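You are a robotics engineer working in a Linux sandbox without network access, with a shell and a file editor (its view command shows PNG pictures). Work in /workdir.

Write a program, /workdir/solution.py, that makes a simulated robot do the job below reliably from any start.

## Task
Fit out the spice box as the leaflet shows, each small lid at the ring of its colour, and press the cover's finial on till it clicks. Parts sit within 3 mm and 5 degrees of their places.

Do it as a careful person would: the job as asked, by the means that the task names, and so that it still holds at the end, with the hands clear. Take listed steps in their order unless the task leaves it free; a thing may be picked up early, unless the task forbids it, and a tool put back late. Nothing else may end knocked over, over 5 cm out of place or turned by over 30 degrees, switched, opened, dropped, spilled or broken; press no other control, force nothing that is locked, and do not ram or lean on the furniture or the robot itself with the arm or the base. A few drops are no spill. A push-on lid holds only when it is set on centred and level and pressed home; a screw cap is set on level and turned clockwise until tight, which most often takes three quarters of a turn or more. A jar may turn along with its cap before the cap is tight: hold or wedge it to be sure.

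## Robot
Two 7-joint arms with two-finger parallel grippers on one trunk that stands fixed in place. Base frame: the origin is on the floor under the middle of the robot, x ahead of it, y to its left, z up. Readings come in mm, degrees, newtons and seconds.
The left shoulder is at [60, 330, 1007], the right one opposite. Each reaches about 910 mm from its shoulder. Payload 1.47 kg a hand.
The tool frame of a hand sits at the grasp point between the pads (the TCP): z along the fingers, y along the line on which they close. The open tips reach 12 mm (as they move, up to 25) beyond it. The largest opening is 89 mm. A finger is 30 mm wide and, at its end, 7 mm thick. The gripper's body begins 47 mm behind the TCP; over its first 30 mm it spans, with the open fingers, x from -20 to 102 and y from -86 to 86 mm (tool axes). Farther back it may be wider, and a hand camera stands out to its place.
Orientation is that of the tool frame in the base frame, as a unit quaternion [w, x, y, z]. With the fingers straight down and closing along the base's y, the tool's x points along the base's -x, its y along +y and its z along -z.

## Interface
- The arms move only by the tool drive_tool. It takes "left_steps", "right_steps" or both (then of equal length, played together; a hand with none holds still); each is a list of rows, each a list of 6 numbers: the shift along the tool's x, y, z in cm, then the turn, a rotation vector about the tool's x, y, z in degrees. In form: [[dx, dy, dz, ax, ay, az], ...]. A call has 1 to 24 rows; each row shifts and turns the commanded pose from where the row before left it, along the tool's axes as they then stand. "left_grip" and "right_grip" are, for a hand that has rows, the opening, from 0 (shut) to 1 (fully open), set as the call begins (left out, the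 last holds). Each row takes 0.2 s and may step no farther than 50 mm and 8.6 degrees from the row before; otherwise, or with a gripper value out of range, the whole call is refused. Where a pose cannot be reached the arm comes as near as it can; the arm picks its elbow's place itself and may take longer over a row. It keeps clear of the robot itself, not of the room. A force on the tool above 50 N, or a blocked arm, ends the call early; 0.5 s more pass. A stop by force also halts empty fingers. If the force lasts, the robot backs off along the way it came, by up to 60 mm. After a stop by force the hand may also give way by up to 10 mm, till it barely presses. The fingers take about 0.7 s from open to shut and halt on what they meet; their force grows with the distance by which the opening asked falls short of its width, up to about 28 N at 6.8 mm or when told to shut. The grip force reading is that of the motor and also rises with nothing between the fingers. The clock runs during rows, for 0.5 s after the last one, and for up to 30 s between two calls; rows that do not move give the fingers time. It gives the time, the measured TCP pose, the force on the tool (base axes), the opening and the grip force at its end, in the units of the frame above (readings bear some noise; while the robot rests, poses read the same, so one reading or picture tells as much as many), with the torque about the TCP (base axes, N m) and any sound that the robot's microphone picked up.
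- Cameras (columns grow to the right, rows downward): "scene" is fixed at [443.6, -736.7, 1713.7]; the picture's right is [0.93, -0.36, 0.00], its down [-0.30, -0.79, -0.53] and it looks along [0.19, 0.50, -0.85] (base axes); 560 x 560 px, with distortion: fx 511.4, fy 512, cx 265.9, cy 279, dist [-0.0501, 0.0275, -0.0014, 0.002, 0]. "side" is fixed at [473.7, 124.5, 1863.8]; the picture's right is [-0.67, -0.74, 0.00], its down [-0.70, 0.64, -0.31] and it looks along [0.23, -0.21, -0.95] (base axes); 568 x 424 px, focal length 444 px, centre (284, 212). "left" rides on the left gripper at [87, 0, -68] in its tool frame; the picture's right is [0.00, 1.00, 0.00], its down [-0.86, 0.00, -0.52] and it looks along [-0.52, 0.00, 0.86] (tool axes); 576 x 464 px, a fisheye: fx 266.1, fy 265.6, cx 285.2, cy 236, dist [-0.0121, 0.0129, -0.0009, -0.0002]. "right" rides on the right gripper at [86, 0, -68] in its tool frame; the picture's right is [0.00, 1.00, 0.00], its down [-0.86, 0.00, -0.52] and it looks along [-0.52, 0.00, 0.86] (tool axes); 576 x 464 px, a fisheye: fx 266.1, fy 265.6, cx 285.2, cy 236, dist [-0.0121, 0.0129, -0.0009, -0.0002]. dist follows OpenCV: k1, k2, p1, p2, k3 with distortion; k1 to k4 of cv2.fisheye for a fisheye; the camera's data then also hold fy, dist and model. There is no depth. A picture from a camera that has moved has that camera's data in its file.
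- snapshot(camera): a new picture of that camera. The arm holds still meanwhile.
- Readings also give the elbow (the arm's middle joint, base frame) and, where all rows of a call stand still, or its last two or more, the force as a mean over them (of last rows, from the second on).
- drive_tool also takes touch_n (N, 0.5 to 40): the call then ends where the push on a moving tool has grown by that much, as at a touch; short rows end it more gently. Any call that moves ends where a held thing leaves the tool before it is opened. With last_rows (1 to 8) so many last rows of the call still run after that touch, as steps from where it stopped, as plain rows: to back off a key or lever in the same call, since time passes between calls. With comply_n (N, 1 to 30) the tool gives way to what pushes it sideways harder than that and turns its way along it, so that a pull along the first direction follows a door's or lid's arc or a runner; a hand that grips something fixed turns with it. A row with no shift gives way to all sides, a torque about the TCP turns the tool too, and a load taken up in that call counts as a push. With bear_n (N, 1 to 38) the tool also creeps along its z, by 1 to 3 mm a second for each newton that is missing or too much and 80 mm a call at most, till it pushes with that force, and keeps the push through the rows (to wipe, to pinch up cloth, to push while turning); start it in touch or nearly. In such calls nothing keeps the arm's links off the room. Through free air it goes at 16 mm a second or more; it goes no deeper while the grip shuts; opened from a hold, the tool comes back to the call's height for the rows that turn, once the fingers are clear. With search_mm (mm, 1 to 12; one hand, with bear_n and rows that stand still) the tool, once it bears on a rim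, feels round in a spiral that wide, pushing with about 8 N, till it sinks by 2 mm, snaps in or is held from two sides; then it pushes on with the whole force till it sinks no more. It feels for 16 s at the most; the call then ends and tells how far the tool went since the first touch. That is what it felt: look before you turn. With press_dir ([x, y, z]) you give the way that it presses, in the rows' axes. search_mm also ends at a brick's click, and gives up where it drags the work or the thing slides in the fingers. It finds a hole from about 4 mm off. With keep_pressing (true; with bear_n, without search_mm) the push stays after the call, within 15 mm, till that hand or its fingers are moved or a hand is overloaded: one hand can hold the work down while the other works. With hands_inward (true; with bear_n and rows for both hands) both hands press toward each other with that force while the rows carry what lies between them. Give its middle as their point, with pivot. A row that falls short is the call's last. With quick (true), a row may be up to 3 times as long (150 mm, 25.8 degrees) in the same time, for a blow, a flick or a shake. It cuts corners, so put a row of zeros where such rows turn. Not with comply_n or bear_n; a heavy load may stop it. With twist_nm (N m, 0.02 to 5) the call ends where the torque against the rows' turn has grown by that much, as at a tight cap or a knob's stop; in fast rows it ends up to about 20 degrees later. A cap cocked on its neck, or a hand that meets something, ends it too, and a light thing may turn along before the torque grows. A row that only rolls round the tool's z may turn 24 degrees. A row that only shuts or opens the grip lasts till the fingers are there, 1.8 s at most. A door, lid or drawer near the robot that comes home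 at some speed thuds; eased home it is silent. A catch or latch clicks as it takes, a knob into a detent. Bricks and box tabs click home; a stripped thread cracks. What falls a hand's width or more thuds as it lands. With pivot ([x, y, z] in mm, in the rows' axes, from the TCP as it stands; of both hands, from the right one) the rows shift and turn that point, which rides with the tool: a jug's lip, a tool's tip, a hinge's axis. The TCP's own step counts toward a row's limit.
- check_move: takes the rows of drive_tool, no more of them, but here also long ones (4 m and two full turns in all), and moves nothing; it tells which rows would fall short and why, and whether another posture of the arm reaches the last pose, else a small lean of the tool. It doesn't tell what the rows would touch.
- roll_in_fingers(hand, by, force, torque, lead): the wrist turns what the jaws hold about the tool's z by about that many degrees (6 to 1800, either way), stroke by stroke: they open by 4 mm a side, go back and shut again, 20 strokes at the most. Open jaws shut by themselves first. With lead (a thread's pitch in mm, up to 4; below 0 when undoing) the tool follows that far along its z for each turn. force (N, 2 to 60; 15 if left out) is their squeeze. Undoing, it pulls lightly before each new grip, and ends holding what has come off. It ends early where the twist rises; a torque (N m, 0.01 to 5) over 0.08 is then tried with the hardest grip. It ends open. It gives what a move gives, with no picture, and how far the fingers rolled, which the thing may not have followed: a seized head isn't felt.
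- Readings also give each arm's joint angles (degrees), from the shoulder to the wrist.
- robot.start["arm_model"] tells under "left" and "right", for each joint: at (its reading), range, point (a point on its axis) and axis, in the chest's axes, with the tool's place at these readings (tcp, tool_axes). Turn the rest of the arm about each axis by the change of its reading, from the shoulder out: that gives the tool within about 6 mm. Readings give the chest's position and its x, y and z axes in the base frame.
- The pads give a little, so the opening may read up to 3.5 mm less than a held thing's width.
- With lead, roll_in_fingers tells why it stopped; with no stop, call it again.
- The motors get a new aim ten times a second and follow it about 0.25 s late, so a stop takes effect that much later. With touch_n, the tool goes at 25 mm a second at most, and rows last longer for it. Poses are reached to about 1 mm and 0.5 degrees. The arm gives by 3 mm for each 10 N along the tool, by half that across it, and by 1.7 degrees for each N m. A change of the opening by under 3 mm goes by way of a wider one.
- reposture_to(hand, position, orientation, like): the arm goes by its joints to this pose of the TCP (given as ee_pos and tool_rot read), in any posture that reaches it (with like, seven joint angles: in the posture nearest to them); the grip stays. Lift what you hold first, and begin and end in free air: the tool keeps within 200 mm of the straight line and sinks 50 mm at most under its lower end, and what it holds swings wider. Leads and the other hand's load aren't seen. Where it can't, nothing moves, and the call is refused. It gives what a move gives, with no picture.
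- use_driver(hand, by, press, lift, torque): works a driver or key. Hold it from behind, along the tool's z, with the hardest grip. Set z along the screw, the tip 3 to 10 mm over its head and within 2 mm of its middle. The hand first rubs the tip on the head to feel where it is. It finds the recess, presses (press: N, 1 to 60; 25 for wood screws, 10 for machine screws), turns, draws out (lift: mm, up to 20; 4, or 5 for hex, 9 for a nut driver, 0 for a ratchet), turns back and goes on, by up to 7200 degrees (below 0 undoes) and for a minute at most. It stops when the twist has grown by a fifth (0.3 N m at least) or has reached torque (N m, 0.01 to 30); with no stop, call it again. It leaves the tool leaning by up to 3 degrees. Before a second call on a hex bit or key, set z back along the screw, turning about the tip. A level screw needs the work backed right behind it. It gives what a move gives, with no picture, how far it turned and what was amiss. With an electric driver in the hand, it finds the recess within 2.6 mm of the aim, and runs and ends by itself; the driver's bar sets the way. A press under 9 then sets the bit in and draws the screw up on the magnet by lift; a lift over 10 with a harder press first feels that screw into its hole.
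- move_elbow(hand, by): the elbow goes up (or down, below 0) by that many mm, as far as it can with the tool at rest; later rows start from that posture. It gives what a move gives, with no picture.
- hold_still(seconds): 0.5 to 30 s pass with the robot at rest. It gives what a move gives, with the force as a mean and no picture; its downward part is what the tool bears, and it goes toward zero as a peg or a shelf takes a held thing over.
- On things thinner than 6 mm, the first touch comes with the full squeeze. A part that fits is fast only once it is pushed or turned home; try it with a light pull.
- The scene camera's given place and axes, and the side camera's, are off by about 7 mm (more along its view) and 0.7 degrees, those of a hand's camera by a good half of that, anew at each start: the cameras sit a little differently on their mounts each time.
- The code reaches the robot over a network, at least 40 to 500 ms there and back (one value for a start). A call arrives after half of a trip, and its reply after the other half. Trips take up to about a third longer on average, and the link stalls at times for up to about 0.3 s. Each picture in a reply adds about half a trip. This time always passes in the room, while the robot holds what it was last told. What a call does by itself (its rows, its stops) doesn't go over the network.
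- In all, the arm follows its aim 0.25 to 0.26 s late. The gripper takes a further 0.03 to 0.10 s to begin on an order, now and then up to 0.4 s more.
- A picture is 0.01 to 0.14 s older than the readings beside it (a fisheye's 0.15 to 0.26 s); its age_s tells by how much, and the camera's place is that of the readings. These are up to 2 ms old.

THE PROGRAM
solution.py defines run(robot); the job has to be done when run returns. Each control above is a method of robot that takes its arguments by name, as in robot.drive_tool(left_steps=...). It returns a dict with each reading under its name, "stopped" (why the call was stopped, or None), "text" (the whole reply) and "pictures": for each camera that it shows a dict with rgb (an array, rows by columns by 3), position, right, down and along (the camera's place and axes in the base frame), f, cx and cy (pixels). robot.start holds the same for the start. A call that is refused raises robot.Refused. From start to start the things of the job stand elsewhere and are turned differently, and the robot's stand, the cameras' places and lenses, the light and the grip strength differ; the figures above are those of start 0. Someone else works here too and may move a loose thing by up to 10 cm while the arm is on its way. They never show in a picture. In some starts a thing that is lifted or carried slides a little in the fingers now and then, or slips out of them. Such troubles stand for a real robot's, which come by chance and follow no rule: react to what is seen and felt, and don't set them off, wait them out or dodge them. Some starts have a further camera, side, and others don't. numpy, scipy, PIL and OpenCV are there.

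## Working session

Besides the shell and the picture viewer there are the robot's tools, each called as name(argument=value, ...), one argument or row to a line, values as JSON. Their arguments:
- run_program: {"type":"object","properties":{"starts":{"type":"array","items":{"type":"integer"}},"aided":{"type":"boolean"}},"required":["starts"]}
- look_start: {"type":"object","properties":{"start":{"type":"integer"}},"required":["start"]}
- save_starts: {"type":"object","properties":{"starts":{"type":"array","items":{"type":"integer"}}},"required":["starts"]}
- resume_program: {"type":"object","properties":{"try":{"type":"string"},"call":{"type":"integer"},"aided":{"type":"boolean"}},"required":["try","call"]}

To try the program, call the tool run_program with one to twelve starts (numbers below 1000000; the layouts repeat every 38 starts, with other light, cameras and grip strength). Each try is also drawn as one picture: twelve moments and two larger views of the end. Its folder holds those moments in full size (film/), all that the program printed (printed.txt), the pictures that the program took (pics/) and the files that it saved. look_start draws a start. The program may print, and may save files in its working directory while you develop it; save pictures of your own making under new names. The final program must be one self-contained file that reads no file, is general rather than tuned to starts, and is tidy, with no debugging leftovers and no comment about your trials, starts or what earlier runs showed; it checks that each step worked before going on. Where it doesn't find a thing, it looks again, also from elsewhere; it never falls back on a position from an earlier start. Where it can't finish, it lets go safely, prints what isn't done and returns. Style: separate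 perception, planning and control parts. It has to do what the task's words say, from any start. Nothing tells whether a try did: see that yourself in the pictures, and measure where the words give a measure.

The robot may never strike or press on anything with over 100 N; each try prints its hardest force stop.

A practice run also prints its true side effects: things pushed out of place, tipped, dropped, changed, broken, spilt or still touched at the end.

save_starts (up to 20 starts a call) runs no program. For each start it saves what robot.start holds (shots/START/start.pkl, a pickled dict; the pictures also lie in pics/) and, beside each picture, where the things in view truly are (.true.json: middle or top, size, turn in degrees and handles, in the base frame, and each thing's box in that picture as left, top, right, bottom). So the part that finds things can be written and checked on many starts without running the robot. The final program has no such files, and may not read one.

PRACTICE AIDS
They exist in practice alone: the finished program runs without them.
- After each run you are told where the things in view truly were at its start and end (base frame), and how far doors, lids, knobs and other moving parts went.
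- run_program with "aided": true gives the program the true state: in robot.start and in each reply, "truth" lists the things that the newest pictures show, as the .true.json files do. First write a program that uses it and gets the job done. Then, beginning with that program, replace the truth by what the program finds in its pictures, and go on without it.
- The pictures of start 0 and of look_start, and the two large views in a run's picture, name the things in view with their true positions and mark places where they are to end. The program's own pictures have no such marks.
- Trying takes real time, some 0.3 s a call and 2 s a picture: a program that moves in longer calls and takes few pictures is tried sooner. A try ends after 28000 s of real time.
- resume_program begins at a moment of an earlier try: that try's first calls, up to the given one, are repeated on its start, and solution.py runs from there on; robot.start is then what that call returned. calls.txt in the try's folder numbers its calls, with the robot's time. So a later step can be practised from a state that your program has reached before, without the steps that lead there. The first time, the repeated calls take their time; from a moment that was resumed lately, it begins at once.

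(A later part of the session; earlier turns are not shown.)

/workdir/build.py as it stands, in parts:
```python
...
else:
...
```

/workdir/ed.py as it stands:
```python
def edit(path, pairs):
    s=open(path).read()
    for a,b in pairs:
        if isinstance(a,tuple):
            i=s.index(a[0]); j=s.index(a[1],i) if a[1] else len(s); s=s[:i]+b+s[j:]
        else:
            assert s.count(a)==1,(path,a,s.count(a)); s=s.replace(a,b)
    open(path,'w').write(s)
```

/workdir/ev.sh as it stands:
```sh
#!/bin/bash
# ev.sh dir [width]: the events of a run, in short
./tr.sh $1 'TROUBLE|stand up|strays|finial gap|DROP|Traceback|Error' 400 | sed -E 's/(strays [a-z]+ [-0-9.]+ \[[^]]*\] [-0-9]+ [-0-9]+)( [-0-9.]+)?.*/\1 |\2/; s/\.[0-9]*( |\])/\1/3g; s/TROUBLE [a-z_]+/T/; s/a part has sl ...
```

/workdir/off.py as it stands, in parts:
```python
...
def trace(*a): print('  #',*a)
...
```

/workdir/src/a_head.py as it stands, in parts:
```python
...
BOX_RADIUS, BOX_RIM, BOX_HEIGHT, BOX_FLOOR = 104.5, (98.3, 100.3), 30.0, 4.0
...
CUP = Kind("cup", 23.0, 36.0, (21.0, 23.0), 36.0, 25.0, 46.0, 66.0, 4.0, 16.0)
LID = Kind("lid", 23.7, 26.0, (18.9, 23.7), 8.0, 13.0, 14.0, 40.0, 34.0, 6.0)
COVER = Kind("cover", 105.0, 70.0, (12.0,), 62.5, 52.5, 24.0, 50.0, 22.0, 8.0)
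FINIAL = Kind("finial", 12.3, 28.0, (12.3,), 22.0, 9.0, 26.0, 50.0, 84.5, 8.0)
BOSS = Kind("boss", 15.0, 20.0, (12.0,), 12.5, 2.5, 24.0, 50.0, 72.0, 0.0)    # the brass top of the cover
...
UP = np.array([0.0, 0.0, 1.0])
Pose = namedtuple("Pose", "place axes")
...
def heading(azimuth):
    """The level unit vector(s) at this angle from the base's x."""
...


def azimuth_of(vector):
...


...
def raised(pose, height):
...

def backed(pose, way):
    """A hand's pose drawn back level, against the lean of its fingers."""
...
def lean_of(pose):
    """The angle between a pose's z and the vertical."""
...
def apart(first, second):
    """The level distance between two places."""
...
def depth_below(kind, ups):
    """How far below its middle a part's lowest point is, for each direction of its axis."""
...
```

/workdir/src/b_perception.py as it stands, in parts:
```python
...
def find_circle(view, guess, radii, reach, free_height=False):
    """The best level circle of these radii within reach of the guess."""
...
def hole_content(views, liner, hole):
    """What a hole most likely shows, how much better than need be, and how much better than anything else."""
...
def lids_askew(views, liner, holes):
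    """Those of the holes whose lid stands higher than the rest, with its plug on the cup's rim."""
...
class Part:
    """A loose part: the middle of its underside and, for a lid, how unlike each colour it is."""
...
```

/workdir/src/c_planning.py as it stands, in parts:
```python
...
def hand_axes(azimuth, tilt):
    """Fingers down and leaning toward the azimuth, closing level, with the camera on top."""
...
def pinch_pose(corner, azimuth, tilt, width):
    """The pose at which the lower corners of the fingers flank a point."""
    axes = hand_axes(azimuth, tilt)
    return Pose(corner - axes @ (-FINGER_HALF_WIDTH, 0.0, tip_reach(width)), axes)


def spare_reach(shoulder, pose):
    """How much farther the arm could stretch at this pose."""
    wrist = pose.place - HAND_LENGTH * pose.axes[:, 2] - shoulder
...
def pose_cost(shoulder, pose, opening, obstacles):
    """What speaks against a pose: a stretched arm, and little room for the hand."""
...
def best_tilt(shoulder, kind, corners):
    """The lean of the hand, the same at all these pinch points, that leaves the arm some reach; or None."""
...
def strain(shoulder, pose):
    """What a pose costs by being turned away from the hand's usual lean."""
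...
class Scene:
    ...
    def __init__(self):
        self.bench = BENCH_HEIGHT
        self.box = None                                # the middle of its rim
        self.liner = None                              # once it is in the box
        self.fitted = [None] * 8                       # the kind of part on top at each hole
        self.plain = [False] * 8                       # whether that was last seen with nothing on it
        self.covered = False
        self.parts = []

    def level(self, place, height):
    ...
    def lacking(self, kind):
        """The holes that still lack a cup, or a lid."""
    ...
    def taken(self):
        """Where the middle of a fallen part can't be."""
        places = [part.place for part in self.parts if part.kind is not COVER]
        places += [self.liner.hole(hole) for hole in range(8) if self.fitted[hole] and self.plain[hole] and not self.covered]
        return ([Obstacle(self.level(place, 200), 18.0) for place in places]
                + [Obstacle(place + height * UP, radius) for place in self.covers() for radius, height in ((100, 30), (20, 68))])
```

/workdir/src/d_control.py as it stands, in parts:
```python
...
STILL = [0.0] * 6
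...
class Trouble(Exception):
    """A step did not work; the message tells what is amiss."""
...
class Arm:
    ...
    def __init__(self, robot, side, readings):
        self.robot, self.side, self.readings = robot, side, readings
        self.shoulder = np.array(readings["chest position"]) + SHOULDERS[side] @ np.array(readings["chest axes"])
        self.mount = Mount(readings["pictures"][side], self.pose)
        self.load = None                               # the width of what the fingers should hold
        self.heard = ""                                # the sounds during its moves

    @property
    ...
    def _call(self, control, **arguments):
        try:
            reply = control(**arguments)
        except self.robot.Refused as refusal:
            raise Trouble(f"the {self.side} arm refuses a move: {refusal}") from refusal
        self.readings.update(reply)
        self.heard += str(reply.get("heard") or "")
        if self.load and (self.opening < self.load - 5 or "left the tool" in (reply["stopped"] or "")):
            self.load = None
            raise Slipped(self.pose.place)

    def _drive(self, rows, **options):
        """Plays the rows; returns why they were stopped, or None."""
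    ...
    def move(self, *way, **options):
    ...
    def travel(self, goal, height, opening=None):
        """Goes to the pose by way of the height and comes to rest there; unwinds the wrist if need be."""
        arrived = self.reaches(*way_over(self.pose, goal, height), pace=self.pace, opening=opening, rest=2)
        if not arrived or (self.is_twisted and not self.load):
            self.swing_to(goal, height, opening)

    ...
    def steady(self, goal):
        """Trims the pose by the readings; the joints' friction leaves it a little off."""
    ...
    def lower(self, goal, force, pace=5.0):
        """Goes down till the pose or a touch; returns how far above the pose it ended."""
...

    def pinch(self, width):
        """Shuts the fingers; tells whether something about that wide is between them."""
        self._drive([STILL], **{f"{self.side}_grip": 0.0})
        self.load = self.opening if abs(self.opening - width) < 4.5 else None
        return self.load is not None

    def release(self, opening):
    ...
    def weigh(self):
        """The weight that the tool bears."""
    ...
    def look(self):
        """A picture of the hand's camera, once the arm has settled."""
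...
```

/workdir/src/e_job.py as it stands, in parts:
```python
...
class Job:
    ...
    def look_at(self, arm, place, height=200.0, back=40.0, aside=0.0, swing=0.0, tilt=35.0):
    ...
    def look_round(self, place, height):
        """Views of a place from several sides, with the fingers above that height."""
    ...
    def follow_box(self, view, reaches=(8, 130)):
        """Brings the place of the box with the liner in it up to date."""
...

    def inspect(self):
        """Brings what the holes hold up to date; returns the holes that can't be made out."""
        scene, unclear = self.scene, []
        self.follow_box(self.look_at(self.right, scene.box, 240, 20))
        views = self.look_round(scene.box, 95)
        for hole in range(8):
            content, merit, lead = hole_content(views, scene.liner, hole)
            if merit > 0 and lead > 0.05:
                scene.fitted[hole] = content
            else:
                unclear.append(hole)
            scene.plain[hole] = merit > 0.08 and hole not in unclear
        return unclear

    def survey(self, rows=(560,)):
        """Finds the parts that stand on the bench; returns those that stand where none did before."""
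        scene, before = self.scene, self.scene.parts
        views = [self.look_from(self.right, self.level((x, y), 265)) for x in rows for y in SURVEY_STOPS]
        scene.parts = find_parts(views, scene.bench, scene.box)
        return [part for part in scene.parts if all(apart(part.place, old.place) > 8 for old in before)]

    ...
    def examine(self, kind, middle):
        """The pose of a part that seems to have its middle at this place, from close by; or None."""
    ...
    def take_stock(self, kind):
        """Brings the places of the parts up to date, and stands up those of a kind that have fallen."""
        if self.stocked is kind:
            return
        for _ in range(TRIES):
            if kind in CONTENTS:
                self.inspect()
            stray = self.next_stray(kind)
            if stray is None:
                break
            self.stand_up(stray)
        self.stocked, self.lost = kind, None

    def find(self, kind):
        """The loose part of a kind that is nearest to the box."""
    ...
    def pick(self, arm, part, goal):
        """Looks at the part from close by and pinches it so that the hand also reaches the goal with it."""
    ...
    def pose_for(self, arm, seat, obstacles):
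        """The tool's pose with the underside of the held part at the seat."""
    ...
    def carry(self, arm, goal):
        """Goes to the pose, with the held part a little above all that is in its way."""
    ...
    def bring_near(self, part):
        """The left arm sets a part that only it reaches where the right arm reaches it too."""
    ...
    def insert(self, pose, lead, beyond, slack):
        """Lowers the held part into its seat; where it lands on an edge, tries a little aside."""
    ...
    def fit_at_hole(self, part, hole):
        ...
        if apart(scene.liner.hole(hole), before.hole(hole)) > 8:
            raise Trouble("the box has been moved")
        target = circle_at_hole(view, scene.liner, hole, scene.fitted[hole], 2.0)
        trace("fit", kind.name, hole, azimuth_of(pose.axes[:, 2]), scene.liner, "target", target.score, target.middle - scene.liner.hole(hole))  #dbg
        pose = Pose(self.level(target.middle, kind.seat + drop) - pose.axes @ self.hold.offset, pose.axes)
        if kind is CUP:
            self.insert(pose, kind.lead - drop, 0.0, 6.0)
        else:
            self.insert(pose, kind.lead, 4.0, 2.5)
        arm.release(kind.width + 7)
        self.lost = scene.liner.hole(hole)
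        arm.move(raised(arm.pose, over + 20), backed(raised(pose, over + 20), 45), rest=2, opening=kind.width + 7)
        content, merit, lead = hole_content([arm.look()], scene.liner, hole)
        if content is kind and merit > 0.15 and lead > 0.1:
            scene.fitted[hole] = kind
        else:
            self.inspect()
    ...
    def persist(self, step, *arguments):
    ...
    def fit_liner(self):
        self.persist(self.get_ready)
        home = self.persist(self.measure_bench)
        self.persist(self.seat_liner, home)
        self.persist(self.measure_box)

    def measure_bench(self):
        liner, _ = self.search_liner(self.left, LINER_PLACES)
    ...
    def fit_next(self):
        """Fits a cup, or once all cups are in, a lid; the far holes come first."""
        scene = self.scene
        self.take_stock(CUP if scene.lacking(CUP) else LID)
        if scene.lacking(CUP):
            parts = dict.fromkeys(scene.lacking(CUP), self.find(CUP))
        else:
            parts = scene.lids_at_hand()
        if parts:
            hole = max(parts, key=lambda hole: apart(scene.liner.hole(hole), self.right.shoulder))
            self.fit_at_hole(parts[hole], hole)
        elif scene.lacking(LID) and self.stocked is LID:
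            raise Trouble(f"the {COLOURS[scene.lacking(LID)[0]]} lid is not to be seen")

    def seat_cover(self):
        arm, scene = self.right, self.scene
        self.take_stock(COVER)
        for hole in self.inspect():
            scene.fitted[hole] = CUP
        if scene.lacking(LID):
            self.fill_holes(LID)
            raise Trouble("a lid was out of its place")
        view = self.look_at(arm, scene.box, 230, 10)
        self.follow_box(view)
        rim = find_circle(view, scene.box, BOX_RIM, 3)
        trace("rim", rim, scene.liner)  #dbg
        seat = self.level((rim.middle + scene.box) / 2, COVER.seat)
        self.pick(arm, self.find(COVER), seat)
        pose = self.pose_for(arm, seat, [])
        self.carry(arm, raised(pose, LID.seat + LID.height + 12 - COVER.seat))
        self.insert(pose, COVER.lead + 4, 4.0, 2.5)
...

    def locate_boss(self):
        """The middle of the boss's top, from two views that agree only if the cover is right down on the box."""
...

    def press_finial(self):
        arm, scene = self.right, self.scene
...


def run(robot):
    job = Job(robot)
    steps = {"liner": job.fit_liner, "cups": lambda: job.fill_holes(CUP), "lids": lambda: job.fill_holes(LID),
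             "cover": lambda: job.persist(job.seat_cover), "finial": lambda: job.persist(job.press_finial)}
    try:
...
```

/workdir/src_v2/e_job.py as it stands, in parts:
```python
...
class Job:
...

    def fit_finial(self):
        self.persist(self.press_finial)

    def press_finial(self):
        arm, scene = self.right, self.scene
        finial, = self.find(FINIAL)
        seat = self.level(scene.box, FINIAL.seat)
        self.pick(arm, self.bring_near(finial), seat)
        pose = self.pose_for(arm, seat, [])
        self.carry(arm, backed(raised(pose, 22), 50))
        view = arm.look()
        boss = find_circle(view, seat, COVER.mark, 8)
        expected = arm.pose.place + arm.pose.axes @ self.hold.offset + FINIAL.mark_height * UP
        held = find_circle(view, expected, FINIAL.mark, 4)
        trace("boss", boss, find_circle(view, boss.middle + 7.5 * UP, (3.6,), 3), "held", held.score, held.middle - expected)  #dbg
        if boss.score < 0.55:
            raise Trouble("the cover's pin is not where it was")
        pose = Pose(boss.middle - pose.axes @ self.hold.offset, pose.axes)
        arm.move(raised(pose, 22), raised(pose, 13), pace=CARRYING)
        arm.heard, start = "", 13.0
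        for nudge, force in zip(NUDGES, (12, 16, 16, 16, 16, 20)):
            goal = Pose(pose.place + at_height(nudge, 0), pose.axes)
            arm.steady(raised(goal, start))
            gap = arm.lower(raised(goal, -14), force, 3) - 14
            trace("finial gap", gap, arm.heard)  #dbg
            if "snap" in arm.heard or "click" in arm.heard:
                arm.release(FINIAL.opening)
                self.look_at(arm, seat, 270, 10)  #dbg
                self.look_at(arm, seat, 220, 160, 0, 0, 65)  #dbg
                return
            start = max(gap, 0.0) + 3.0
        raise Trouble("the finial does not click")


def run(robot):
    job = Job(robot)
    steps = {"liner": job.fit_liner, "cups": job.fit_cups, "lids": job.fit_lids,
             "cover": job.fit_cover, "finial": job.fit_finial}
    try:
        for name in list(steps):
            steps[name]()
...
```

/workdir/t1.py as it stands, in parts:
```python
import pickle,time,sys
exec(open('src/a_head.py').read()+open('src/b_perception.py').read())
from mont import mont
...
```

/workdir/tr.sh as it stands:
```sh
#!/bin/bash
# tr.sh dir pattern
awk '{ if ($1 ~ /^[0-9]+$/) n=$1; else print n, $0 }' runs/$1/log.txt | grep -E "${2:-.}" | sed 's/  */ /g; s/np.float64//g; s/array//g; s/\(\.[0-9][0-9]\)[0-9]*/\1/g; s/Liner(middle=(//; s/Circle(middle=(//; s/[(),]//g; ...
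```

```bash
cd /workdir && cp -r src src_v3 && python3 - <<'E'
from ed import edit
edit('src/c_planning.py',[
("""        self.plain = [False] * 8                       # whether that was last seen with nothing on it
""","""        self.clarity = [0.0] * 8                       # how plainly that last showed; below 0 if not at all
"""),
("""        places += [self.liner.hole(hole) for hole in range(8) if self.fitted[hole] and self.plain[hole] and not self.covered]
""","""        places += [self.liner.hole(hole) for hole, kind in enumerate(self.fitted)
                   if kind and self.clarity[hole] > 0.08 and not self.covered]
"""),
("""        axes = hand_axes(azimuth, tilt)
        pose = Pose(spot + depth_below(stray.kind, axes @ held.axes[:, 2]) * UP - axes @ held.place, axes)
        choices.append((strain(shoulder, pose) + pose_cost(shoulder, pose, pinch.width + 20, obstacles), pose))
""","""        axes = hand_axes(azimuth, tilt)
        up = axes @ held.axes[:, 2]
        pose = Pose(spot + depth_below(stray.kind, up) * UP - axes @ held.place, axes)
        outward = max(up @ heading(azimuth_of(spot - shoulder)) - 0.25, 0)    # toppled that way, it is hard to right
        choices.append((12 * outward + strain(shoulder, pose) + pose_cost(shoulder, pose, pinch.width + 20, obstacles), pose))
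"""),
])
edit('src/d_control.py',[
("""        self.heard = ""                                # the sounds during its moves
""","""        self.clicked = False                           # whether something has clicked during its moves
"""),
("""        self.heard += str(reply.get("heard") or "")
""","""        self.clicked |= any(sound in str(reply.get("heard")) for sound in ("snap", "click"))
"""),
("if not arrived or (self.is_twisted and not self.load):","if not arrived or self.is_twisted:"),
("""    def pinch(self, width):
""","""    def press(self):
        \"\"\"Bears straight down, harder by steps, till there is a click.\"\"\"
        for force in (5, 10, 16):
            if not self.clicked:
                self._drive([STILL] * 6, bear_n=force, press_dir=(self.pose.axes.T @ -UP).tolist())

    def pinch(self, width):
"""),
])
edit('src/e_job.py',[
(("    def inspect(self):","    def survey("),'''    def inspect(self):
        """Brings what the holes hold up to date; a lid that lies askew doesn't count."""
        scene = self.scene
        self.follow_box(self.look_at(self.right, scene.box, 240, 20))
        views, lidded = self.look_round(scene.box, 95), []
        for hole in range(8):
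            content, merit, lead = hole_content(views, scene.liner, hole)
            scene.clarity[hole] = merit if lead > 0.05 else -1.0
            if scene.clarity[hole] > 0:
                scene.fitted[hole] = content
                lidded += [hole] * (content is LID)
        for hole in lids_askew(views, scene.liner, lidded):
            scene.fitted[hole], scene.clarity[hole] = CUP, -1.0

'''),
("self.insert(pose, kind.lead, 4.0, 2.5)","self.insert(pose, kind.lead, 4.0, 5.2)"),
("""        self.persist(self.measure_box)
""","""        self.persist(self.measure_box)
        self.lost = None
"""),
("""            hole = max(parts, key=lambda hole: apart(scene.liner.hole(hole), self.right.shoulder))
""","""            hole = max(parts, key=lambda hole: (scene.clarity[hole] >= 0, apart(scene.liner.hole(hole), self.right.shoulder)))
"""),
('''"""Fits a cup, or once all cups are in, a lid; the far holes come first."""''','''"""Fits a cup, or once all cups are in, a lid; far holes come first, obscured ones last."""'''),
("""        for hole in self.inspect():
            scene.fitted[hole] = CUP
        if scene.lacking(LID):
""","""        self.inspect()
        scene.fitted = [kind if clarity > 0 else CUP for kind, clarity in zip(scene.fitted, scene.clarity)]
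        if scene.lacking(LID):
"""),
(("    def press_finial(self):","def run(robot):"),'''    def fit_finial(self):
        self.right.clicked = False
        self.persist(self.press_finial)

    def press_finial(self):
        arm = self.right
        if self.lost is None or not self.finial_is_on_pin():
            self.set_finial()
        if not arm.clicked:
            self.press_from_above()
        if not arm.clicked and not self.finial_holds():
            raise Trouble("the finial does not click")
        self.look_at(arm, self.scene.box, 220, 160, 0, 0, 65)  #dbg

    def finial_is_on_pin(self):
        middle = self.level(self.scene.box, FINIAL.seat + FINIAL.height / 2)
        finial = self.examine(FINIAL, middle)
        return finial is not None and np.linalg.norm(finial.middle - middle) < 9 and lean_of(finial.pose) < 25

    def set_finial(self):
        """Sets the finial on the cover's pin, presses it and lets go."""
        arm, scene = self.right, self.scene
        scene.box = self.level(self.locate_boss(), BOX_HEIGHT)
        finial, seat = self.find(FINIAL), self.level(scene.box, FINIAL.seat)
        self.bring_near(finial)
        self.pick(arm, finial, seat)
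        pose = self.pose_for(arm, seat, [])
        self.carry(arm, backed(raised(pose, 22), 50))
        boss = find_circle(arm.look(), seat, COVER.mark, 8)
        trace("boss", boss)  #dbg
        if boss.score < 0.45:
            raise Trouble("the cover's pin is not where it was")
        self.insert(Pose(boss.middle - pose.axes @ self.hold.offset, pose.axes), FINIAL.lead, 6.0, 6.8)
        arm.press()
        trace("finial gap", arm.pose.place - pose.place, arm.clicked)  #dbg
        arm.release(FINIAL.opening)
        arm.move(raised(arm.pose, 45))
        scene.box, self.lost = self.level(boss.middle, BOX_HEIGHT), seat

    def press_from_above(self):
        """Presses the finial that sits on the pin with the tips of the shut fingers."""
        arm, top = self.right, self.level(self.scene.box, FINIAL.seat + FINIAL.height)
        pose = pinch_pose(top, azimuth_of(top - arm.shoulder), best_tilt(arm.shoulder, FINIAL, [top]) or 50, 0.0)
        self.travel(arm, raised(pose, 20), 0.0, 150)
        arm.steady(raised(pose, 12))
        if arm.lower(raised(pose, -5), 2, 2) < 2:
            raise Trouble("the finial has left its pin")
        arm.press()
        trace("finial gap from above", arm.pose.place - pose.place, arm.clicked)  #dbg
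        arm.move(raised(arm.pose, 45))

    def finial_holds(self):
        """Pulls the finial up a little: it holds if the cover's weight comes with it."""
        arm, finial = self.right, Part(FINIAL, self.level(self.scene.box, FINIAL.seat))
        self.scene.parts.append(finial)
        self.pick(arm, finial, finial.place)
        gripped = arm.pose
        arm.move(raised(gripped, 5), pace=2)
        weight = arm.weigh()
        trace("finial gap pull", weight)  #dbg
        if weight < 2.0:
            return False
        arm.lower(gripped, 5, 2)
        arm.release(FINIAL.opening)
        return True


'''),
('''"finial": lambda: job.persist(job.press_finial)}''','''"finial": job.fit_finial}'''),
])
edit('src/a_head.py',[('26.0, 50.0, 84.5, 8.0)','26.0, 50.0, 84.5, 9.0)')])
E
grep -n "plain" src/*.py; grep -h "finial gap" runs/02[4-6]*/log.txt | cut -c1-100 | head -20; grep -h -B1 -A6 "pick cover" runs/024_start3/log.txt | cut -c1-150 | tail -4;  grep -h -A12 "pick cover" runs/024_start[345]/log.txt | grep -o 'F \[[^]]*\] o 2[0-9.]*' | tr '\n' ' '
```

```text
src/b_strays.py:153:    """How far the disc with its middle at this place is from being plain steel; None if it is hidden."""
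src/b_strays.py:163:    """What a part's faces add to the merit of a pose: a cup's bright rim; a lid's paint or its plain underside."""
src/c_planning.py:216:        self.clarity = [0.0] * 8                       # how plainly that last showed; below 0 if not at all
   # finial gap -0.39 snap 1.1 False
   # finial gap -0.4 snap 1.0 False
   # finial gap -0.7  0.4 False
   # finial gap -2.1 snap 0.4 False
   # finial gap -0.48 snap 0.68 False
   # finial gap 2.12 snap 0.81 False
   # finial gap -0.5 snap 0.74 False
   # finial gap 0.5  0.83 False
   # finial gap -0.7  0.83 False
   # finial gap -0.1  0.83 False
   # finial gap -0.3  0.83 False
   # finial gap -0.6  0.83 False
   # finial gap -0.9  0.83 False
   # finial gap -0.31 snap 0.73 False
   # finial gap 1.5 snap 0.8 False
440 696.6 r 1 {'grip': 0.0} [839.3, -441.0, 820.8] n[ 0.6  0.2 -0.1][-0.  -0.1  0.2] F [1.0, -0.4, 0.5] o 23.9 24.2 [-7 54 -2 78  5 11 -4]  
441 700.8 r 18  [766.7, -150.9, 891.7] n[ 0.2 -0.3 -1.3][ 0.2  0.2 -0.2] F [-0.6, 0.3, -3.0] o 23.9 23.8 [14 36  0 97 -1 10  1]  
442 702.5 r 5  [767.2, -150.4, 858.9] n[ 1.1 -0.1 -1.2][-0.2 -0.1  0.1] F [-0.3, -0.2, -4.0] o 23.9 24.2 [14 39  0 98 -1  5  1]  
443 703.5 r 2  [766.7, -150.9, 859.3] n[ 1.2 -0.5 -0.8][ 0.  -0.3 -0.2] F [0.0, 0.4, -2.6] o 23.9 23.9 [14 39  0 98 -1  5  1]  
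F [1.0, -0.4, 0.5] o 23.9 F [-0.6, 0.3, -3.0] o 23.9 F [-0.3, -0.2, -4.0] o 23.9 F [0.0, 0.4, -2.6] o 23.9 F [-1.0, -0.7, -2.5] o 23.9 F [-0.1, -0.1, -2.8] o 23.9 F [-0.1, 0.2, -2.8] o 23.9 F [-0.6, 0.9, -1.6] o 23.9 F [0.5, 1.0, -0.1] o 23.8 F [-0.1, -0.2, -2.9] o 23.8 F [-0.5, -0.3, -3.4] o 23.8 F [0.1, -0.1, -2.9] o 23.8 F [-1.1, 1.0, -2.7] o 23.8 F [0.4, 0.6, -0.3] o 23.8 F [0.6, -0.8, -3.6] o 23.8 F [0.8, -0.7, -2.7] o 23.8 F [-0.2, 1.0, -3.2] o 23.8 F [-0.4, -0.7, -2.3] o 23.8 
```

```bash
cd /workdir && python3 build.py
```

```text
1889 lines
```

run_program(
  starts=[14,15,16,17,18,19,20,21],
  aided=true,
)

```text
start 14: the program ran to its end; ended at 2363 s after 1309 calls; force stops 0; side effects: none; picture: runs/030_start14/film.png
truly, at the start (base frame, mm): spice box middle [770.0, -150.0, 755.0], turned -90.0 degrees; wooden liner middle [849.0, 140.0, 748.0], turned -77.0 degrees; spice cup middle [665.0, 324.0, 758.0], turned -77.0 degrees; white cup lid middle [658.0, -378.0, 753.0], turned -89.0 degrees; spice cup middle [583.0, 160.0, 758.0], turned -84.0 degrees; red cup lid middle [573.0, -466.0, 753.0], turned -102.0 degrees; spice cup middle [576.0, 91.0, 758.0], turned -104.0 degrees; orange cup lid middle [667.0, -523.0, 753.0], turned -94.0 degrees; spice cup middle [584.0, 10.0, 758.0], turned -110.0 degrees; yellow cup lid middle [568.0, -293.0, 753.0], turned -99.0 degrees; spice cup middle [569.0, 247.0, 758.0], turned -101.0 degrees; green cup lid middle [654.0, -450.0, 753.0], turned -105.0 degrees; spice cup middle [683.0, 192.0, 758.0], turned -122.0 degrees; blue cup lid middle [576.0, -563.0, 753.0], turned -111.0 degrees; spice cup middle [687.0, 69.0, 758.0], turned -82.0 degrees; purple cup lid middle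 [576.0, -366.0, 753.0], turned -70.0 degrees
truly, at the end (base frame, mm): spice box middle [770.0, -150.0, 755.0], turned -90.0 degrees; wooden liner middle [771.0, -150.0, 752.0], turned -90.0 degrees; spice cup middle [704.0, -151.0, 762.0], turned -119.0 degrees; white cup lid middle [591.0, -103.0, 753.0], turned -60.0 degrees; spice cup middle [729.0, -98.0, 762.0], turned -106.0 degrees; red cup lid middle [833.0, -119.0, 787.0], turned -72.0 degrees; spice cup middle [786.0, -216.0, 762.0], turned -139.0 degrees; orange cup lid middle [786.0, -83.0, 787.0], turned -58.0 degrees; spice cup middle [786.0, -83.0, 762.0], turned -136.0 degrees; yellow cup lid middle [568.0, -293.0, 753.0], turned -99.0 degrees; spice cup middle [730.0, -203.0, 762.0], turned -136.0 degrees; green cup lid middle [654.0, -450.0, 753.0], turned -105.0 degrees; spice cup middle [771.0, -151.0, 762.0], turned -149.0 degrees; blue cup lid middle [576.0, -563.0, 753.0], turned -111.0 degrees; spice cup middle [833.0, -179.0, 762.0], turned -74.0 degrees; purple cup lid middle [786.0, -216.0, 787.0], turned -52.0 degrees
Not done: lids, cover, finial; a part has slipped out of the fingers.
real 2967 cpu 347 clock 2363.1 calls 1309

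start 15: the program ran to its end; ended at 855 s after 565 calls; force stops 0; side effects: none; picture: runs/030_start15/film.png
truly, at the start (base frame, mm): spice box middle [756.0, -151.0, 755.0], turned -90.0 degrees; wooden liner middle [821.0, 117.0, 748.0], turned -65.0 degrees; spice cup middle [632.0, 316.0, 758.0], turned -72.0 degrees; white cup lid middle [659.0, -394.0, 753.0], turned -94.0 degrees; spice cup middle [573.0, 190.0, 758.0], turned -65.0 degrees; red cup lid middle [583.0, -487.0, 753.0], turned -89.0 degrees; spice cup middle [569.0, 121.0, 758.0], turned -92.0 degrees; orange cup lid middle [669.0, -534.0, 753.0], turned -101.0 degrees; spice cup middle [570.0, 0.0, 758.0], turned -100.0 degrees; yellow cup lid middle [568.0, -297.0, 753.0], turned -106.0 degrees; spice cup middle [713.0, 283.0, 758.0], turned -86.0 degrees; green cup lid middle [662.0, -458.0, 753.0], turned -90.0 degrees; spice cup middle [660.0, 200.0, 758.0], turned -87.0 degrees; blue cup lid middle [585.0, -572.0, 753.0], turned -84.0 degrees; spice cup middle [648.0, 100.0, 758.0], turned -111.0 degrees; purple cup lid middle [587.0, -396.0, 753.0], turned -74.0 degrees
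truly, at the end (base frame, mm): spice box middle [756.0, -150.0, 755.0], turned -90.0 degrees; wooden liner middle [756.0, -150.0, 752.0], turned -89.0 degrees; spice cup middle [689.0, -151.0, 762.0], turned -116.0 degrees; white cup lid middle [756.0, -149.0, 787.0], turned -73.0 degrees; spice cup middle [713.0, -97.0, 762.0], turned -91.0 degrees; red cup lid middle [817.0, -119.0, 787.0], turned -57.0 degrees; spice cup middle [773.0, -215.0, 762.0], turned -123.0 degrees; orange cup lid middle [771.0, -83.0, 787.0], turned -63.0 degrees; spice cup middle [818.0, -178.0, 762.0], turned -92.0 degrees; yellow cup lid middle [714.0, -96.0, 787.0], turned -90.0 degrees; spice cup middle [714.0, -204.0, 762.0], turned -121.0 degrees; green cup lid middle [689.0, -151.0, 787.0], turned -62.0 degrees; spice cup middle [756.0, -149.0, 762.0], turned -112.0 degrees; blue cup lid middle [715.0, -204.0, 787.0], turned -48.0 degrees; spice cup middle [771.0, -83.0, 762.0], turned -137.0 degrees; purple cup lid middle [773.0, -215.0, 787.0], turned -58.0 degrees
real 1126 cpu 67 clock 855.1 calls 565

start 16: the program ran to its end; ended at 1131 s after 630 calls; force stops 0; side effects: none; picture: runs/030_start16/film.png
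truly, at the start (base frame, mm): spice box middle [770.0, -150.0, 755.0], turned -90.0 degrees; wooden liner middle [818.0, 121.0, 748.0], turned -69.0 degrees; spice cup middle [587.0, 296.0, 758.0], turned -52.0 degrees; white cup lid middle [649.0, -375.0, 753.0], turned -90.0 degrees; spice cup middle [572.0, 206.0, 758.0], turned -98.0 degrees; red cup lid middle [588.0, -473.0, 753.0], turned -85.0 degrees; spice cup middle [581.0, 127.0, 758.0], turned -111.0 degrees; orange cup lid middle [657.0, -545.0, 753.0], turned -91.0 degrees; spice cup middle [592.0, 9.0, 758.0], turned -96.0 degrees; yellow cup lid middle [584.0, -284.0, 753.0], turned -109.0 degrees; spice cup middle [661.0, 235.0, 758.0], turned -91.0 degrees; green cup lid middle [659.0, -459.0, 753.0], turned -90.0 degrees; spice cup middle [654.0, 163.0, 758.0], turned -95.0 degrees; blue cup lid middle [590.0, -598.0, 753.0], turned -96.0 degrees; spice cup middle [656.0, 100.0, 758.0], turned -91.0 degrees; purple cup lid middle [571.0, -396.0, 753.0], turned -101.0 degrees
truly, at the end (base frame, mm): spice box middle [770.0, -150.0, 755.0], turned -90.0 degrees; wooden liner middle [770.0, -149.0, 752.0], turned -90.0 degrees; spice cup middle [702.0, -149.0, 762.0], turned -97.0 degrees; white cup lid middle [771.0, -149.0, 787.0], turned -71.0 degrees; spice cup middle [729.0, -202.0, 762.0], turned -134.0 degrees; red cup lid middle [832.0, -120.0, 787.0], turned -55.0 degrees; spice cup middle [771.0, -149.0, 762.0], turned -136.0 degrees; orange cup lid middle [785.0, -82.0, 787.0], turned -53.0 degrees; spice cup middle [831.0, -178.0, 762.0], turned -83.0 degrees; yellow cup lid middle [729.0, -96.0, 787.0], turned -94.0 degrees; spice cup middle [728.0, -96.0, 762.0], turned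 -115.0 degrees; green cup lid middle [703.0, -149.0, 787.0], turned -63.0 degrees; spice cup middle [787.0, -215.0, 762.0], turned -125.0 degrees; blue cup lid middle [729.0, -202.0, 787.0], turned -59.0 degrees; spice cup middle [785.0, -82.0, 762.0], turned -106.0 degrees; purple cup lid middle [787.0, -215.0, 787.0], turned -85.0 degrees
real 1367 cpu 82 clock 1130.9 calls 630

start 17: the program ran to its end; ended at 1034 s after 579 calls; force stops 0; side effects: none; picture: runs/030_start17/film.png
truly, at the start (base frame, mm): spice box middle [770.0, -150.0, 755.0], turned -90.0 degrees; wooden liner middle [812.0, 112.0, 748.0], turned -68.0 degrees; spice cup middle [654.0, 314.0, 758.0], turned -108.0 degrees; white cup lid middle [665.0, -389.0, 753.0], turned -88.0 degrees; spice cup middle [572.0, 177.0, 758.0], turned -106.0 degrees; red cup lid middle [588.0, -459.0, 753.0], turned -80.0 degrees; spice cup middle [592.0, 89.0, 758.0], turned -102.0 degrees; orange cup lid middle [652.0, -581.0, 753.0], turned -98.0 degrees; spice cup middle [580.0, 13.0, 758.0], turned -61.0 degrees; yellow cup lid middle [565.0, -313.0, 753.0], turned -85.0 degrees; spice cup middle [725.0, 272.0, 758.0], turned -83.0 degrees; green cup lid middle [663.0, -511.0, 753.0], turned -84.0 degrees; spice cup middle [649.0, 186.0, 758.0], turned -110.0 degrees; blue cup lid middle [576.0, -571.0, 753.0], turned -72.0 degrees; spice cup middle [659.0, 91.0, 758.0], turned -89.0 degrees; purple cup lid middle [574.0, -385.0, 753.0], turned -104.0 degrees
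truly, at the end (base frame, mm): spice box middle [770.0, -150.0, 755.0], turned -90.0 degrees; wooden liner middle [771.0, -151.0, 752.0], turned -89.0 degrees; spice cup middle [704.0, -151.0, 762.0], turned -150.0 degrees; white cup lid middle [770.0, -151.0, 787.0], turned -68.0 degrees; spice cup middle [728.0, -98.0, 762.0], turned -130.0 degrees; red cup lid middle [833.0, -120.0, 787.0], turned -51.0 degrees; spice cup middle [787.0, -216.0, 762.0], turned -132.0 degrees; orange cup lid middle [787.0, -85.0, 787.0], turned -56.0 degrees; spice cup middle [833.0, -179.0, 762.0], turned -55.0 degrees; yellow cup lid middle [728.0, -98.0, 787.0], turned -68.0 degrees; spice cup middle [730.0, -204.0, 762.0], turned -117.0 degrees; green cup lid middle [704.0, -151.0, 787.0], turned -52.0 degrees; spice cup middle [771.0, -151.0, 762.0], turned -135.0 degrees; blue cup lid middle [730.0, -204.0, 787.0], turned -36.0 degrees; spice cup middle [786.0, -85.0, 762.0], turned -115.0 degrees; purple cup lid middle [788.0, -217.0, 787.0], turned -89.0 degrees
real 1316 cpu 66 clock 1034.0 calls 579

start 18: the program ran to its end; ended at 1025 s after 557 calls; force stops 0; side effects: none; picture: runs/030_start18/film.png
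truly, at the start (base frame, mm): spice box middle [731.0, -150.0, 755.0], turned -91.0 degrees; wooden liner middle [859.0, 151.0, 748.0], turned -85.0 degrees; spice cup middle [651.0, 310.0, 758.0], turned -115.0 degrees; white cup lid middle [696.0, -371.0, 753.0], turned -84.0 degrees; spice cup middle [565.0, 175.0, 758.0], turned -90.0 degrees; red cup lid middle [592.0, -460.0, 753.0], turned -89.0 degrees; spice cup middle [566.0, 72.0, 758.0], turned -88.0 degrees; orange cup lid middle [702.0, -594.0, 753.0], turned -92.0 degrees; spice cup middle [584.0, -7.0, 758.0], turned -91.0 degrees; yellow cup lid middle [568.0, -230.0, 753.0], turned -79.0 degrees; spice cup middle [701.0, 220.0, 758.0], turned -92.0 degrees; green cup lid middle [689.0, -468.0, 753.0], turned -74.0 degrees; spice cup middle [633.0, 178.0, 758.0], turned -82.0 degrees; blue cup lid middle [597.0, -588.0, 753.0], turned -113.0 degrees; spice cup middle [643.0, 101.0, 758.0], turned -98.0 degrees; purple cup lid middle [624.0, -386.0, 753.0], turned -70.0 degrees
truly, at the end (base frame, mm): spice box middle [732.0, -150.0, 755.0], turned -91.0 degrees; wooden liner middle [732.0, -149.0, 752.0], turned -91.0 degrees; spice cup middle [665.0, -147.0, 762.0], turned -169.0 degrees; white cup lid middle [733.0, -149.0, 787.0], turned -65.0 degrees; spice cup middle [691.0, -94.0, 762.0], turned -114.0 degrees; red cup lid middle [795.0, -120.0, 787.0], turned -60.0 degrees; spice cup middle [732.0, -149.0, 762.0], turned -110.0 degrees; orange cup lid middle [749.0, -82.0, 787.0], turned -50.0 degrees; spice cup middle [793.0, -180.0, 762.0], turned -81.0 degrees; yellow cup lid middle [692.0, -94.0, 787.0], turned -70.0 degrees; spice cup middle [688.0, -201.0, 762.0], turned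 -120.0 degrees; green cup lid middle [665.0, -147.0, 787.0], turned -44.0 degrees; spice cup middle [746.0, -215.0, 762.0], turned -114.0 degrees; blue cup lid middle [688.0, -200.0, 787.0], turned -75.0 degrees; spice cup middle [749.0, -82.0, 762.0], turned -125.0 degrees; purple cup lid middle [747.0, -215.0, 787.0], turned -54.0 degrees
real 1322 cpu 67 clock 1025.2 calls 557

start 19: the program ran to its end; ended at 1133 s after 726 calls; force stops 0; side effects: none; picture: runs/030_start19/film.png
truly, at the start (base frame, mm): spice box middle [770.0, -150.0, 755.0], turned -90.0 degrees; wooden liner middle [833.0, 142.0, 748.0], turned -61.0 degrees; spice cup middle [576.0, 239.0, 758.0], turned -97.0 degrees; white cup lid middle [662.0, -380.0, 753.0], turned -108.0 degrees; spice cup middle [570.0, 167.0, 758.0], turned -83.0 degrees; red cup lid middle [574.0, -468.0, 753.0], turned -107.0 degrees; spice cup middle [568.0, 86.0, 758.0], turned -80.0 degrees; orange cup lid middle [701.0, -542.0, 753.0], turned -78.0 degrees; spice cup middle [586.0, -18.0, 758.0], turned -54.0 degrees; yellow cup lid middle [587.0, -260.0, 753.0], turned -101.0 degrees; spice cup middle [662.0, 232.0, 758.0], turned -90.0 degrees; green cup lid middle [661.0, -462.0, 753.0], turned -94.0 degrees; spice cup middle [644.0, 153.0, 758.0], turned -77.0 degrees; blue cup lid middle [565.0, -556.0, 753.0], turned -88.0 degrees; spice cup middle [649.0, 65.0, 758.0], turned -93.0 degrees; purple cup lid middle [576.0, -369.0, 753.0], turned -59.0 degrees
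truly, at the end (base frame, mm): spice box middle [770.0, -150.0, 755.0], turned -90.0 degrees; wooden liner middle [770.0, -150.0, 752.0], turned -89.0 degrees; spice cup middle [703.0, -151.0, 762.0], turned -137.0 degrees; white cup lid middle [769.0, -150.0, 787.0], turned -87.0 degrees; spice cup middle [728.0, -96.0, 762.0], turned -104.0 degrees; red cup lid middle [832.0, -120.0, 787.0], turned -77.0 degrees; spice cup middle [786.0, -215.0, 762.0], turned -112.0 degrees; orange cup lid middle [785.0, -82.0, 787.0], turned -40.0 degrees; spice cup middle [832.0, -178.0, 762.0], turned -41.0 degrees; yellow cup lid middle [728.0, -97.0, 787.0], turned -88.0 degrees; spice cup middle [728.0, -203.0, 762.0], turned -121.0 degrees; green cup lid middle [703.0, -152.0, 787.0], turned -63.0 degrees; spice cup middle [770.0, -150.0, 762.0], turned -105.0 degrees; blue cup lid middle [729.0, -203.0, 787.0], turned -53.0 degrees; spice cup middle [785.0, -83.0, 762.0], turned -116.0 degrees; purple cup lid middle [787.0, -216.0, 787.0], turned -46.0 degrees
real 1500 cpu 102 clock 1132.6 calls 726

start 20: the program ran to its end; ended at 816 s after 540 calls; force stops 0; side effects: none; picture: runs/030_start20/film.png
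truly, at the start (base frame, mm): spice box middle [819.0, -137.0, 755.0], turned -83.0 degrees; wooden liner middle [819.0, 149.0, 748.0], turned -52.0 degrees; spice cup middle [584.0, 240.0, 758.0], turned -83.0 degrees; white cup lid middle [664.0, -364.0, 753.0], turned -92.0 degrees; spice cup middle [570.0, 157.0, 758.0], turned -85.0 degrees; red cup lid middle [579.0, -481.0, 753.0], turned -78.0 degrees; spice cup middle [595.0, 79.0, 758.0], turned -76.0 degrees; orange cup lid middle [684.0, -578.0, 753.0], turned -117.0 degrees; spice cup middle [596.0, 11.0, 758.0], turned -95.0 degrees; yellow cup lid middle [643.0, -198.0, 753.0], turned -76.0 degrees; spice cup middle [657.0, 255.0, 758.0], turned -100.0 degrees; green cup lid middle [653.0, -457.0, 753.0], turned -83.0 degrees; spice cup middle [649.0, 165.0, 758.0], turned -86.0 degrees; blue cup lid middle [589.0, -578.0, 753.0], turned -87.0 degrees; spice cup middle [662.0, 78.0, 758.0], turned -90.0 degrees; purple cup lid middle [599.0, -306.0, 753.0], turned -89.0 degrees
truly, at the end (base frame, mm): spice box middle [819.0, -137.0, 755.0], turned -83.0 degrees; wooden liner middle [820.0, -137.0, 752.0], turned -82.0 degrees; spice cup middle [754.0, -147.0, 762.0], turned -115.0 degrees; white cup lid middle [822.0, -137.0, 787.0], turned -74.0 degrees; spice cup middle [771.0, -91.0, 762.0], turned -109.0 degrees; red cup lid middle [877.0, -100.0, 787.0], turned -46.0 degrees; spice cup middle [844.0, -201.0, 762.0], turned -104.0 degrees; orange cup lid middle [828.0, -69.0, 787.0], turned -77.0 degrees; spice cup middle [827.0, -69.0, 762.0], turned -106.0 degrees; yellow cup lid middle [772.0, -91.0, 787.0], turned -70.0 degrees; spice cup middle [785.0, -195.0, 762.0], turned -136.0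 degrees; green cup lid middle [754.0, -147.0, 787.0], turned -57.0 degrees; spice cup middle [821.0, -137.0, 762.0], turned -111.0 degrees; blue cup lid middle [785.0, -195.0, 787.0], turned -50.0 degrees; spice cup middle [885.0, -159.0, 762.0], turned -112.0 degrees; purple cup lid middle [845.0, -202.0, 787.0], turned -82.0 degrees
real 1121 cpu 63 clock 815.5 calls 540

start 21: the program ran to its end; ended at 251 s after 159 calls; force stops 0; side effects: none; picture: runs/030_start21/film.png
truly, at the start (base frame, mm): spice box middle [769.0, -150.0, 755.0], turned -93.0 degrees; wooden liner middle [849.0, 116.0, 748.0], turned -79.0 degrees; spice cup middle [592.0, 266.0, 758.0], turned -76.0 degrees; white cup lid middle [664.0, -377.0, 753.0], turned -103.0 degrees; spice cup middle [570.0, 182.0, 758.0], turned -107.0 degrees; red cup lid middle [571.0, -482.0, 753.0], turned -98.0 degrees; spice cup middle [593.0, 84.0, 758.0], turned -84.0 degrees; orange cup lid middle [667.0, -543.0, 753.0], turned -62.0 degrees; spice cup middle [574.0, 11.0, 758.0], turned -69.0 degrees; yellow cup lid middle [573.0, -312.0, 753.0], turned -78.0 degrees; spice cup middle [687.0, 279.0, 758.0], turned -85.0 degrees; green cup lid middle [672.0, -451.0, 753.0], turned -81.0 degrees; spice cup middle [646.0, 183.0, 758.0], turned -98.0 degrees; blue cup lid middle [585.0, -587.0, 753.0], turned -76.0 degrees; spice cup middle [691.0, 69.0, 758.0], turned -72.0 degrees; purple cup lid middle [587.0, -387.0, 753.0], turned -84.0 degrees
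truly, at the end (base frame, mm): spice box middle [769.0, -150.0, 755.0], turned -93.0 degrees; wooden liner middle [849.0, 116.0, 748.0], turned -79.0 degrees; spice cup middle [592.0, 266.0, 758.0], turned -76.0 degrees; white cup lid middle [664.0, -377.0, 753.0], turned -103.0 degrees; spice cup middle [570.0, 182.0, 758.0], turned -107.0 degrees; red cup lid middle [571.0, -482.0, 753.0], turned -98.0 degrees; spice cup middle [593.0, 84.0, 758.0], turned -84.0 degrees; orange cup lid middle [667.0, -543.0, 753.0], turned -62.0 degrees; spice cup middle [574.0, 11.0, 758.0], turned -69.0 degrees; yellow cup lid middle [573.0, -312.0, 753.0], turned -78.0 degrees; spice cup middle [687.0, 279.0, 758.0], turned -85.0 degrees; green cup lid middle [672.0, -451.0, 753.0], turned -81.0 degrees; spice cup middle [646.0, 183.0, 758.0], turned -98.0 degrees; blue cup lid middle [585.0, -587.0, 753.0], turned -76.0 degrees; spice cup middle [691.0, 69.0, 758.0], turned -72.0 degrees; purple cup lid middle [587.0, -387.0, 753.0], turned -84.0 degrees
Not done: liner, cups, lids, cover, finial; the views of the liner don't agree.
real 317 cpu 36 clock 251.3 calls 159
```

```bash
cd /workdir; for s in 15 16 17 18 19 20 21; do echo "== $s"; ./ev.sh 030_start$s 130 | head -14; ./tr.sh 030_start$s rises 150 | tail -1; done; ./tr.sh 030_start21 'liner|calib' 150
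```

```text
== 15
558 finial gap [0.36 -0.05 -0] True
501 rises [0 1 2 3 4 5 6 7] [0.07 0.09 0.53 0.31 0.11 -0.36 0.58 0.27]
== 16
174 T the fingers missed the cup 325.3
224 strays cup 0.86 [611. 28 758] 0 -58 | 0.39
623 finial gap [0.07 0.07 -0] True
564 rises [0 1 2 3 4 5 6 7] [0.21 0.19 0.37 0.29 0.66 0.73 0.8 0.42]
== 17
569 finial gap [-0.52 -0.1 -0] True
509 rises [0 1 2 3 4 5 6 7] [-0.01 -0.06 0.3 -0.12 0.26 -0.08 0.54 0.12]
== 18
536 finial gap [1.07 0.68 -0] False
538 T the right arm can't get to [729. -151. 906] 992.0
552 strays finial 0.6 [733. -150 838] 2 132 | 0.52
476 rises [0 1 2 3 4 5 6 7] [-0.1 -0.09 0.3 -0.06 -0.11 -0.59 0.25 -0.17]
== 19
218 T slip [611.5 39.5 841] 354.9
266 strays cup 0.82 [586. 126 757] 1 81 | 0.37
509 T the lid does not go home 803.6
554 T slip [653.8 -291. 845] 872.1
604 strays lid 1.11 [656. -408 753] 2 95 | 0.32
719 finial gap [-0.25 0.17 -0] True
656 rises [0 1 2 3 4 5 6 7] [0.09 0.12 0.4 0.28 0.36 0.05 0.53 0.18]
== 20
533 finial gap [-0.48 0.43 -0] True
477 rises [0 1 2 3 4 5 6 7] [0.53 0.6 0.69 0.43 0.52 0.27 0.97 0.55]
== 21
25 T the views of the liner don't agree 41.2
51 T the views of the liner don't agree 81.9
77 T the views of the liner don't agree 121.6
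103 T the views of the liner don't agree 160.7
129 T the views of the liner don't agree 199.8
155 T the views of the liner don't agree 239.7
7 liner [843. 117. 764.] notch=10.5 score=0.70
25 calibrated left [6.33 -1.16 -2.88 -0.27 -0.06 0.39] [849.65 116.23 756.11] notch=10.53 score=0.59 1.73
25 TROUBLE measure_bench the views of the liner don't agree 41.2
30 liner [843. 117. 764.] notch=10.5 score=0.69
51 calibrated left [6.53 -1.08 -2.47 -0.41 -0.1 0.38] [849.66 116.27 755.74] notch=10.49 score=0.58 1.37
51 TROUBLE measure_bench the views of the liner don't agree 81.9
56 liner [843. 117. 764.] notch=10.5 score=0.71
77 calibrated left [7.04 -1.52 -2.92 -0.46 -0.05 0.26] [849.55 116.59 756.32] notch=10.79 score=0.58 1.51
77 TROUBLE measure_bench the views of the liner don't agree 121.6
82 liner [843. 117. 764.] notch=10.5 score=0.70
103 calibrated left [6.71 -1.49 -3.66 -0.28 -0.04 0.26] [849.79 116.3  756.64] notch=10.65 score=0.58 1.84
103 TROUBLE measure_bench the views of the liner don't agree 160.7
108 liner [843. 117. 764.] notch=10.5 score=0.71
129 calibrated left [6.03 -1.46 -2.4 -0.28 -0.04 0.38] [849.77 116.35 755.55] notch=10.54 score=0.58 1.85
129 TROUBLE measure_bench the views of the liner don't agree 199.8
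134 liner [843. 117. 764.] notch=10.5 score=0.70
155 calibrated left [6.46 -1.16 -1.98 -0.43 -0.18 0.35] [849.81 116.67 755.31] notch=10.56 score=0.58 1.78
155 TROUBLE measure_bench the views of the liner don't agree 239.7
```

```bash
cd /workdir && ./ev.sh 030_start14 150 | head -70
```

```text
200 T slip [707.1 -88.2 845] 353.8
247 strays cup 0.81 [698. 17 759] 2 -137 | 0.41
254 T slip [707.6 -68.7 846] 450.1
301 strays cup 0.54 [702. -150 767] 135 97 | 0.5
313 strays cup 0.39 [701. -151 763] 93 9 | 0.37
325 strays cup 0.48 [729. -204 765] 150 -11 | 0.46
337 strays cup 0.45 [769. -150 767] 150 27 | 0.43
349 strays cup 0.5 [700. -152 765] 151 170 | 0.48
361 strays cup 0.43 [702. -151 765] 150 93 | 0.4
373 strays cup 0.46 [728. -204 768] 130 -78 | 0.45
385 strays cup 0.46 [726. -99 765] 156 13 | 0.39
433 strays cup 0.35 [765. -607 830] 37 -2 | 0.33
445 strays cup 0.32 [761. -616 763] 92 -1 | 0.28
457 strays cup 0.31 [684. -311 786] 145 -102 | 0.3
469 strays cup 0.49 [725. -202 768] 139 -23 | 0.48
481 strays cup 0.5 [729. -204 763] 163 26 | 0.47
493 strays cup 0.44 [702. -152 768] 123 80 | 0.44
505 strays cup 0.45 [726. -99 766] 155 8 | 0.41
517 strays cup 0.52 [676. 69 764] 91 112 | 0.44
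533 strays cup 0.65 [676. 71 763] 94 -67 | 0.39
533 stand up cup [675.82 70.73 763] 93 -66 0 left cost 7 w 46 z [0 0 -0] x [0 -0 -0] spot [630 70 740] z [0 0 -0] x [0 0 0] left 22.0
593 strays cup 0.46 [618. 75 758] 1 117 | 0.45
675 T slip [633.8 291.5 806] 1306.2
724 strays cup 0.85 [667. 323 759] 1 -30 | 0.43
927 T the lid at the white ring is not seated 1712.0
974 strays lid 0.78 [772. -151 793] 1 113 | 0.68
986 strays lid 0.8 [772. -151 793] 2 94 | 0.66
986 stand up lid [772.3 -150.82 792] 1 94 0 right cost 1 w 14 z [0 0 -0] x [0 0 0] spot [600 -105 740] z [0 0 -0] x [0 0 0] left 0.0
1044 strays lid 0.95 [599. -105 753] 4 85 | 0.62
1071 T the lid does not go home 1982.8
1117 T the right arm refuses a move: it found no way there; nothing moved 2060.9
1187 T the lid does not go home 2170.6
1260 T the lid does not go home 2281.4
1305 T slip [621.9 -122.9 841] 2356.0
```

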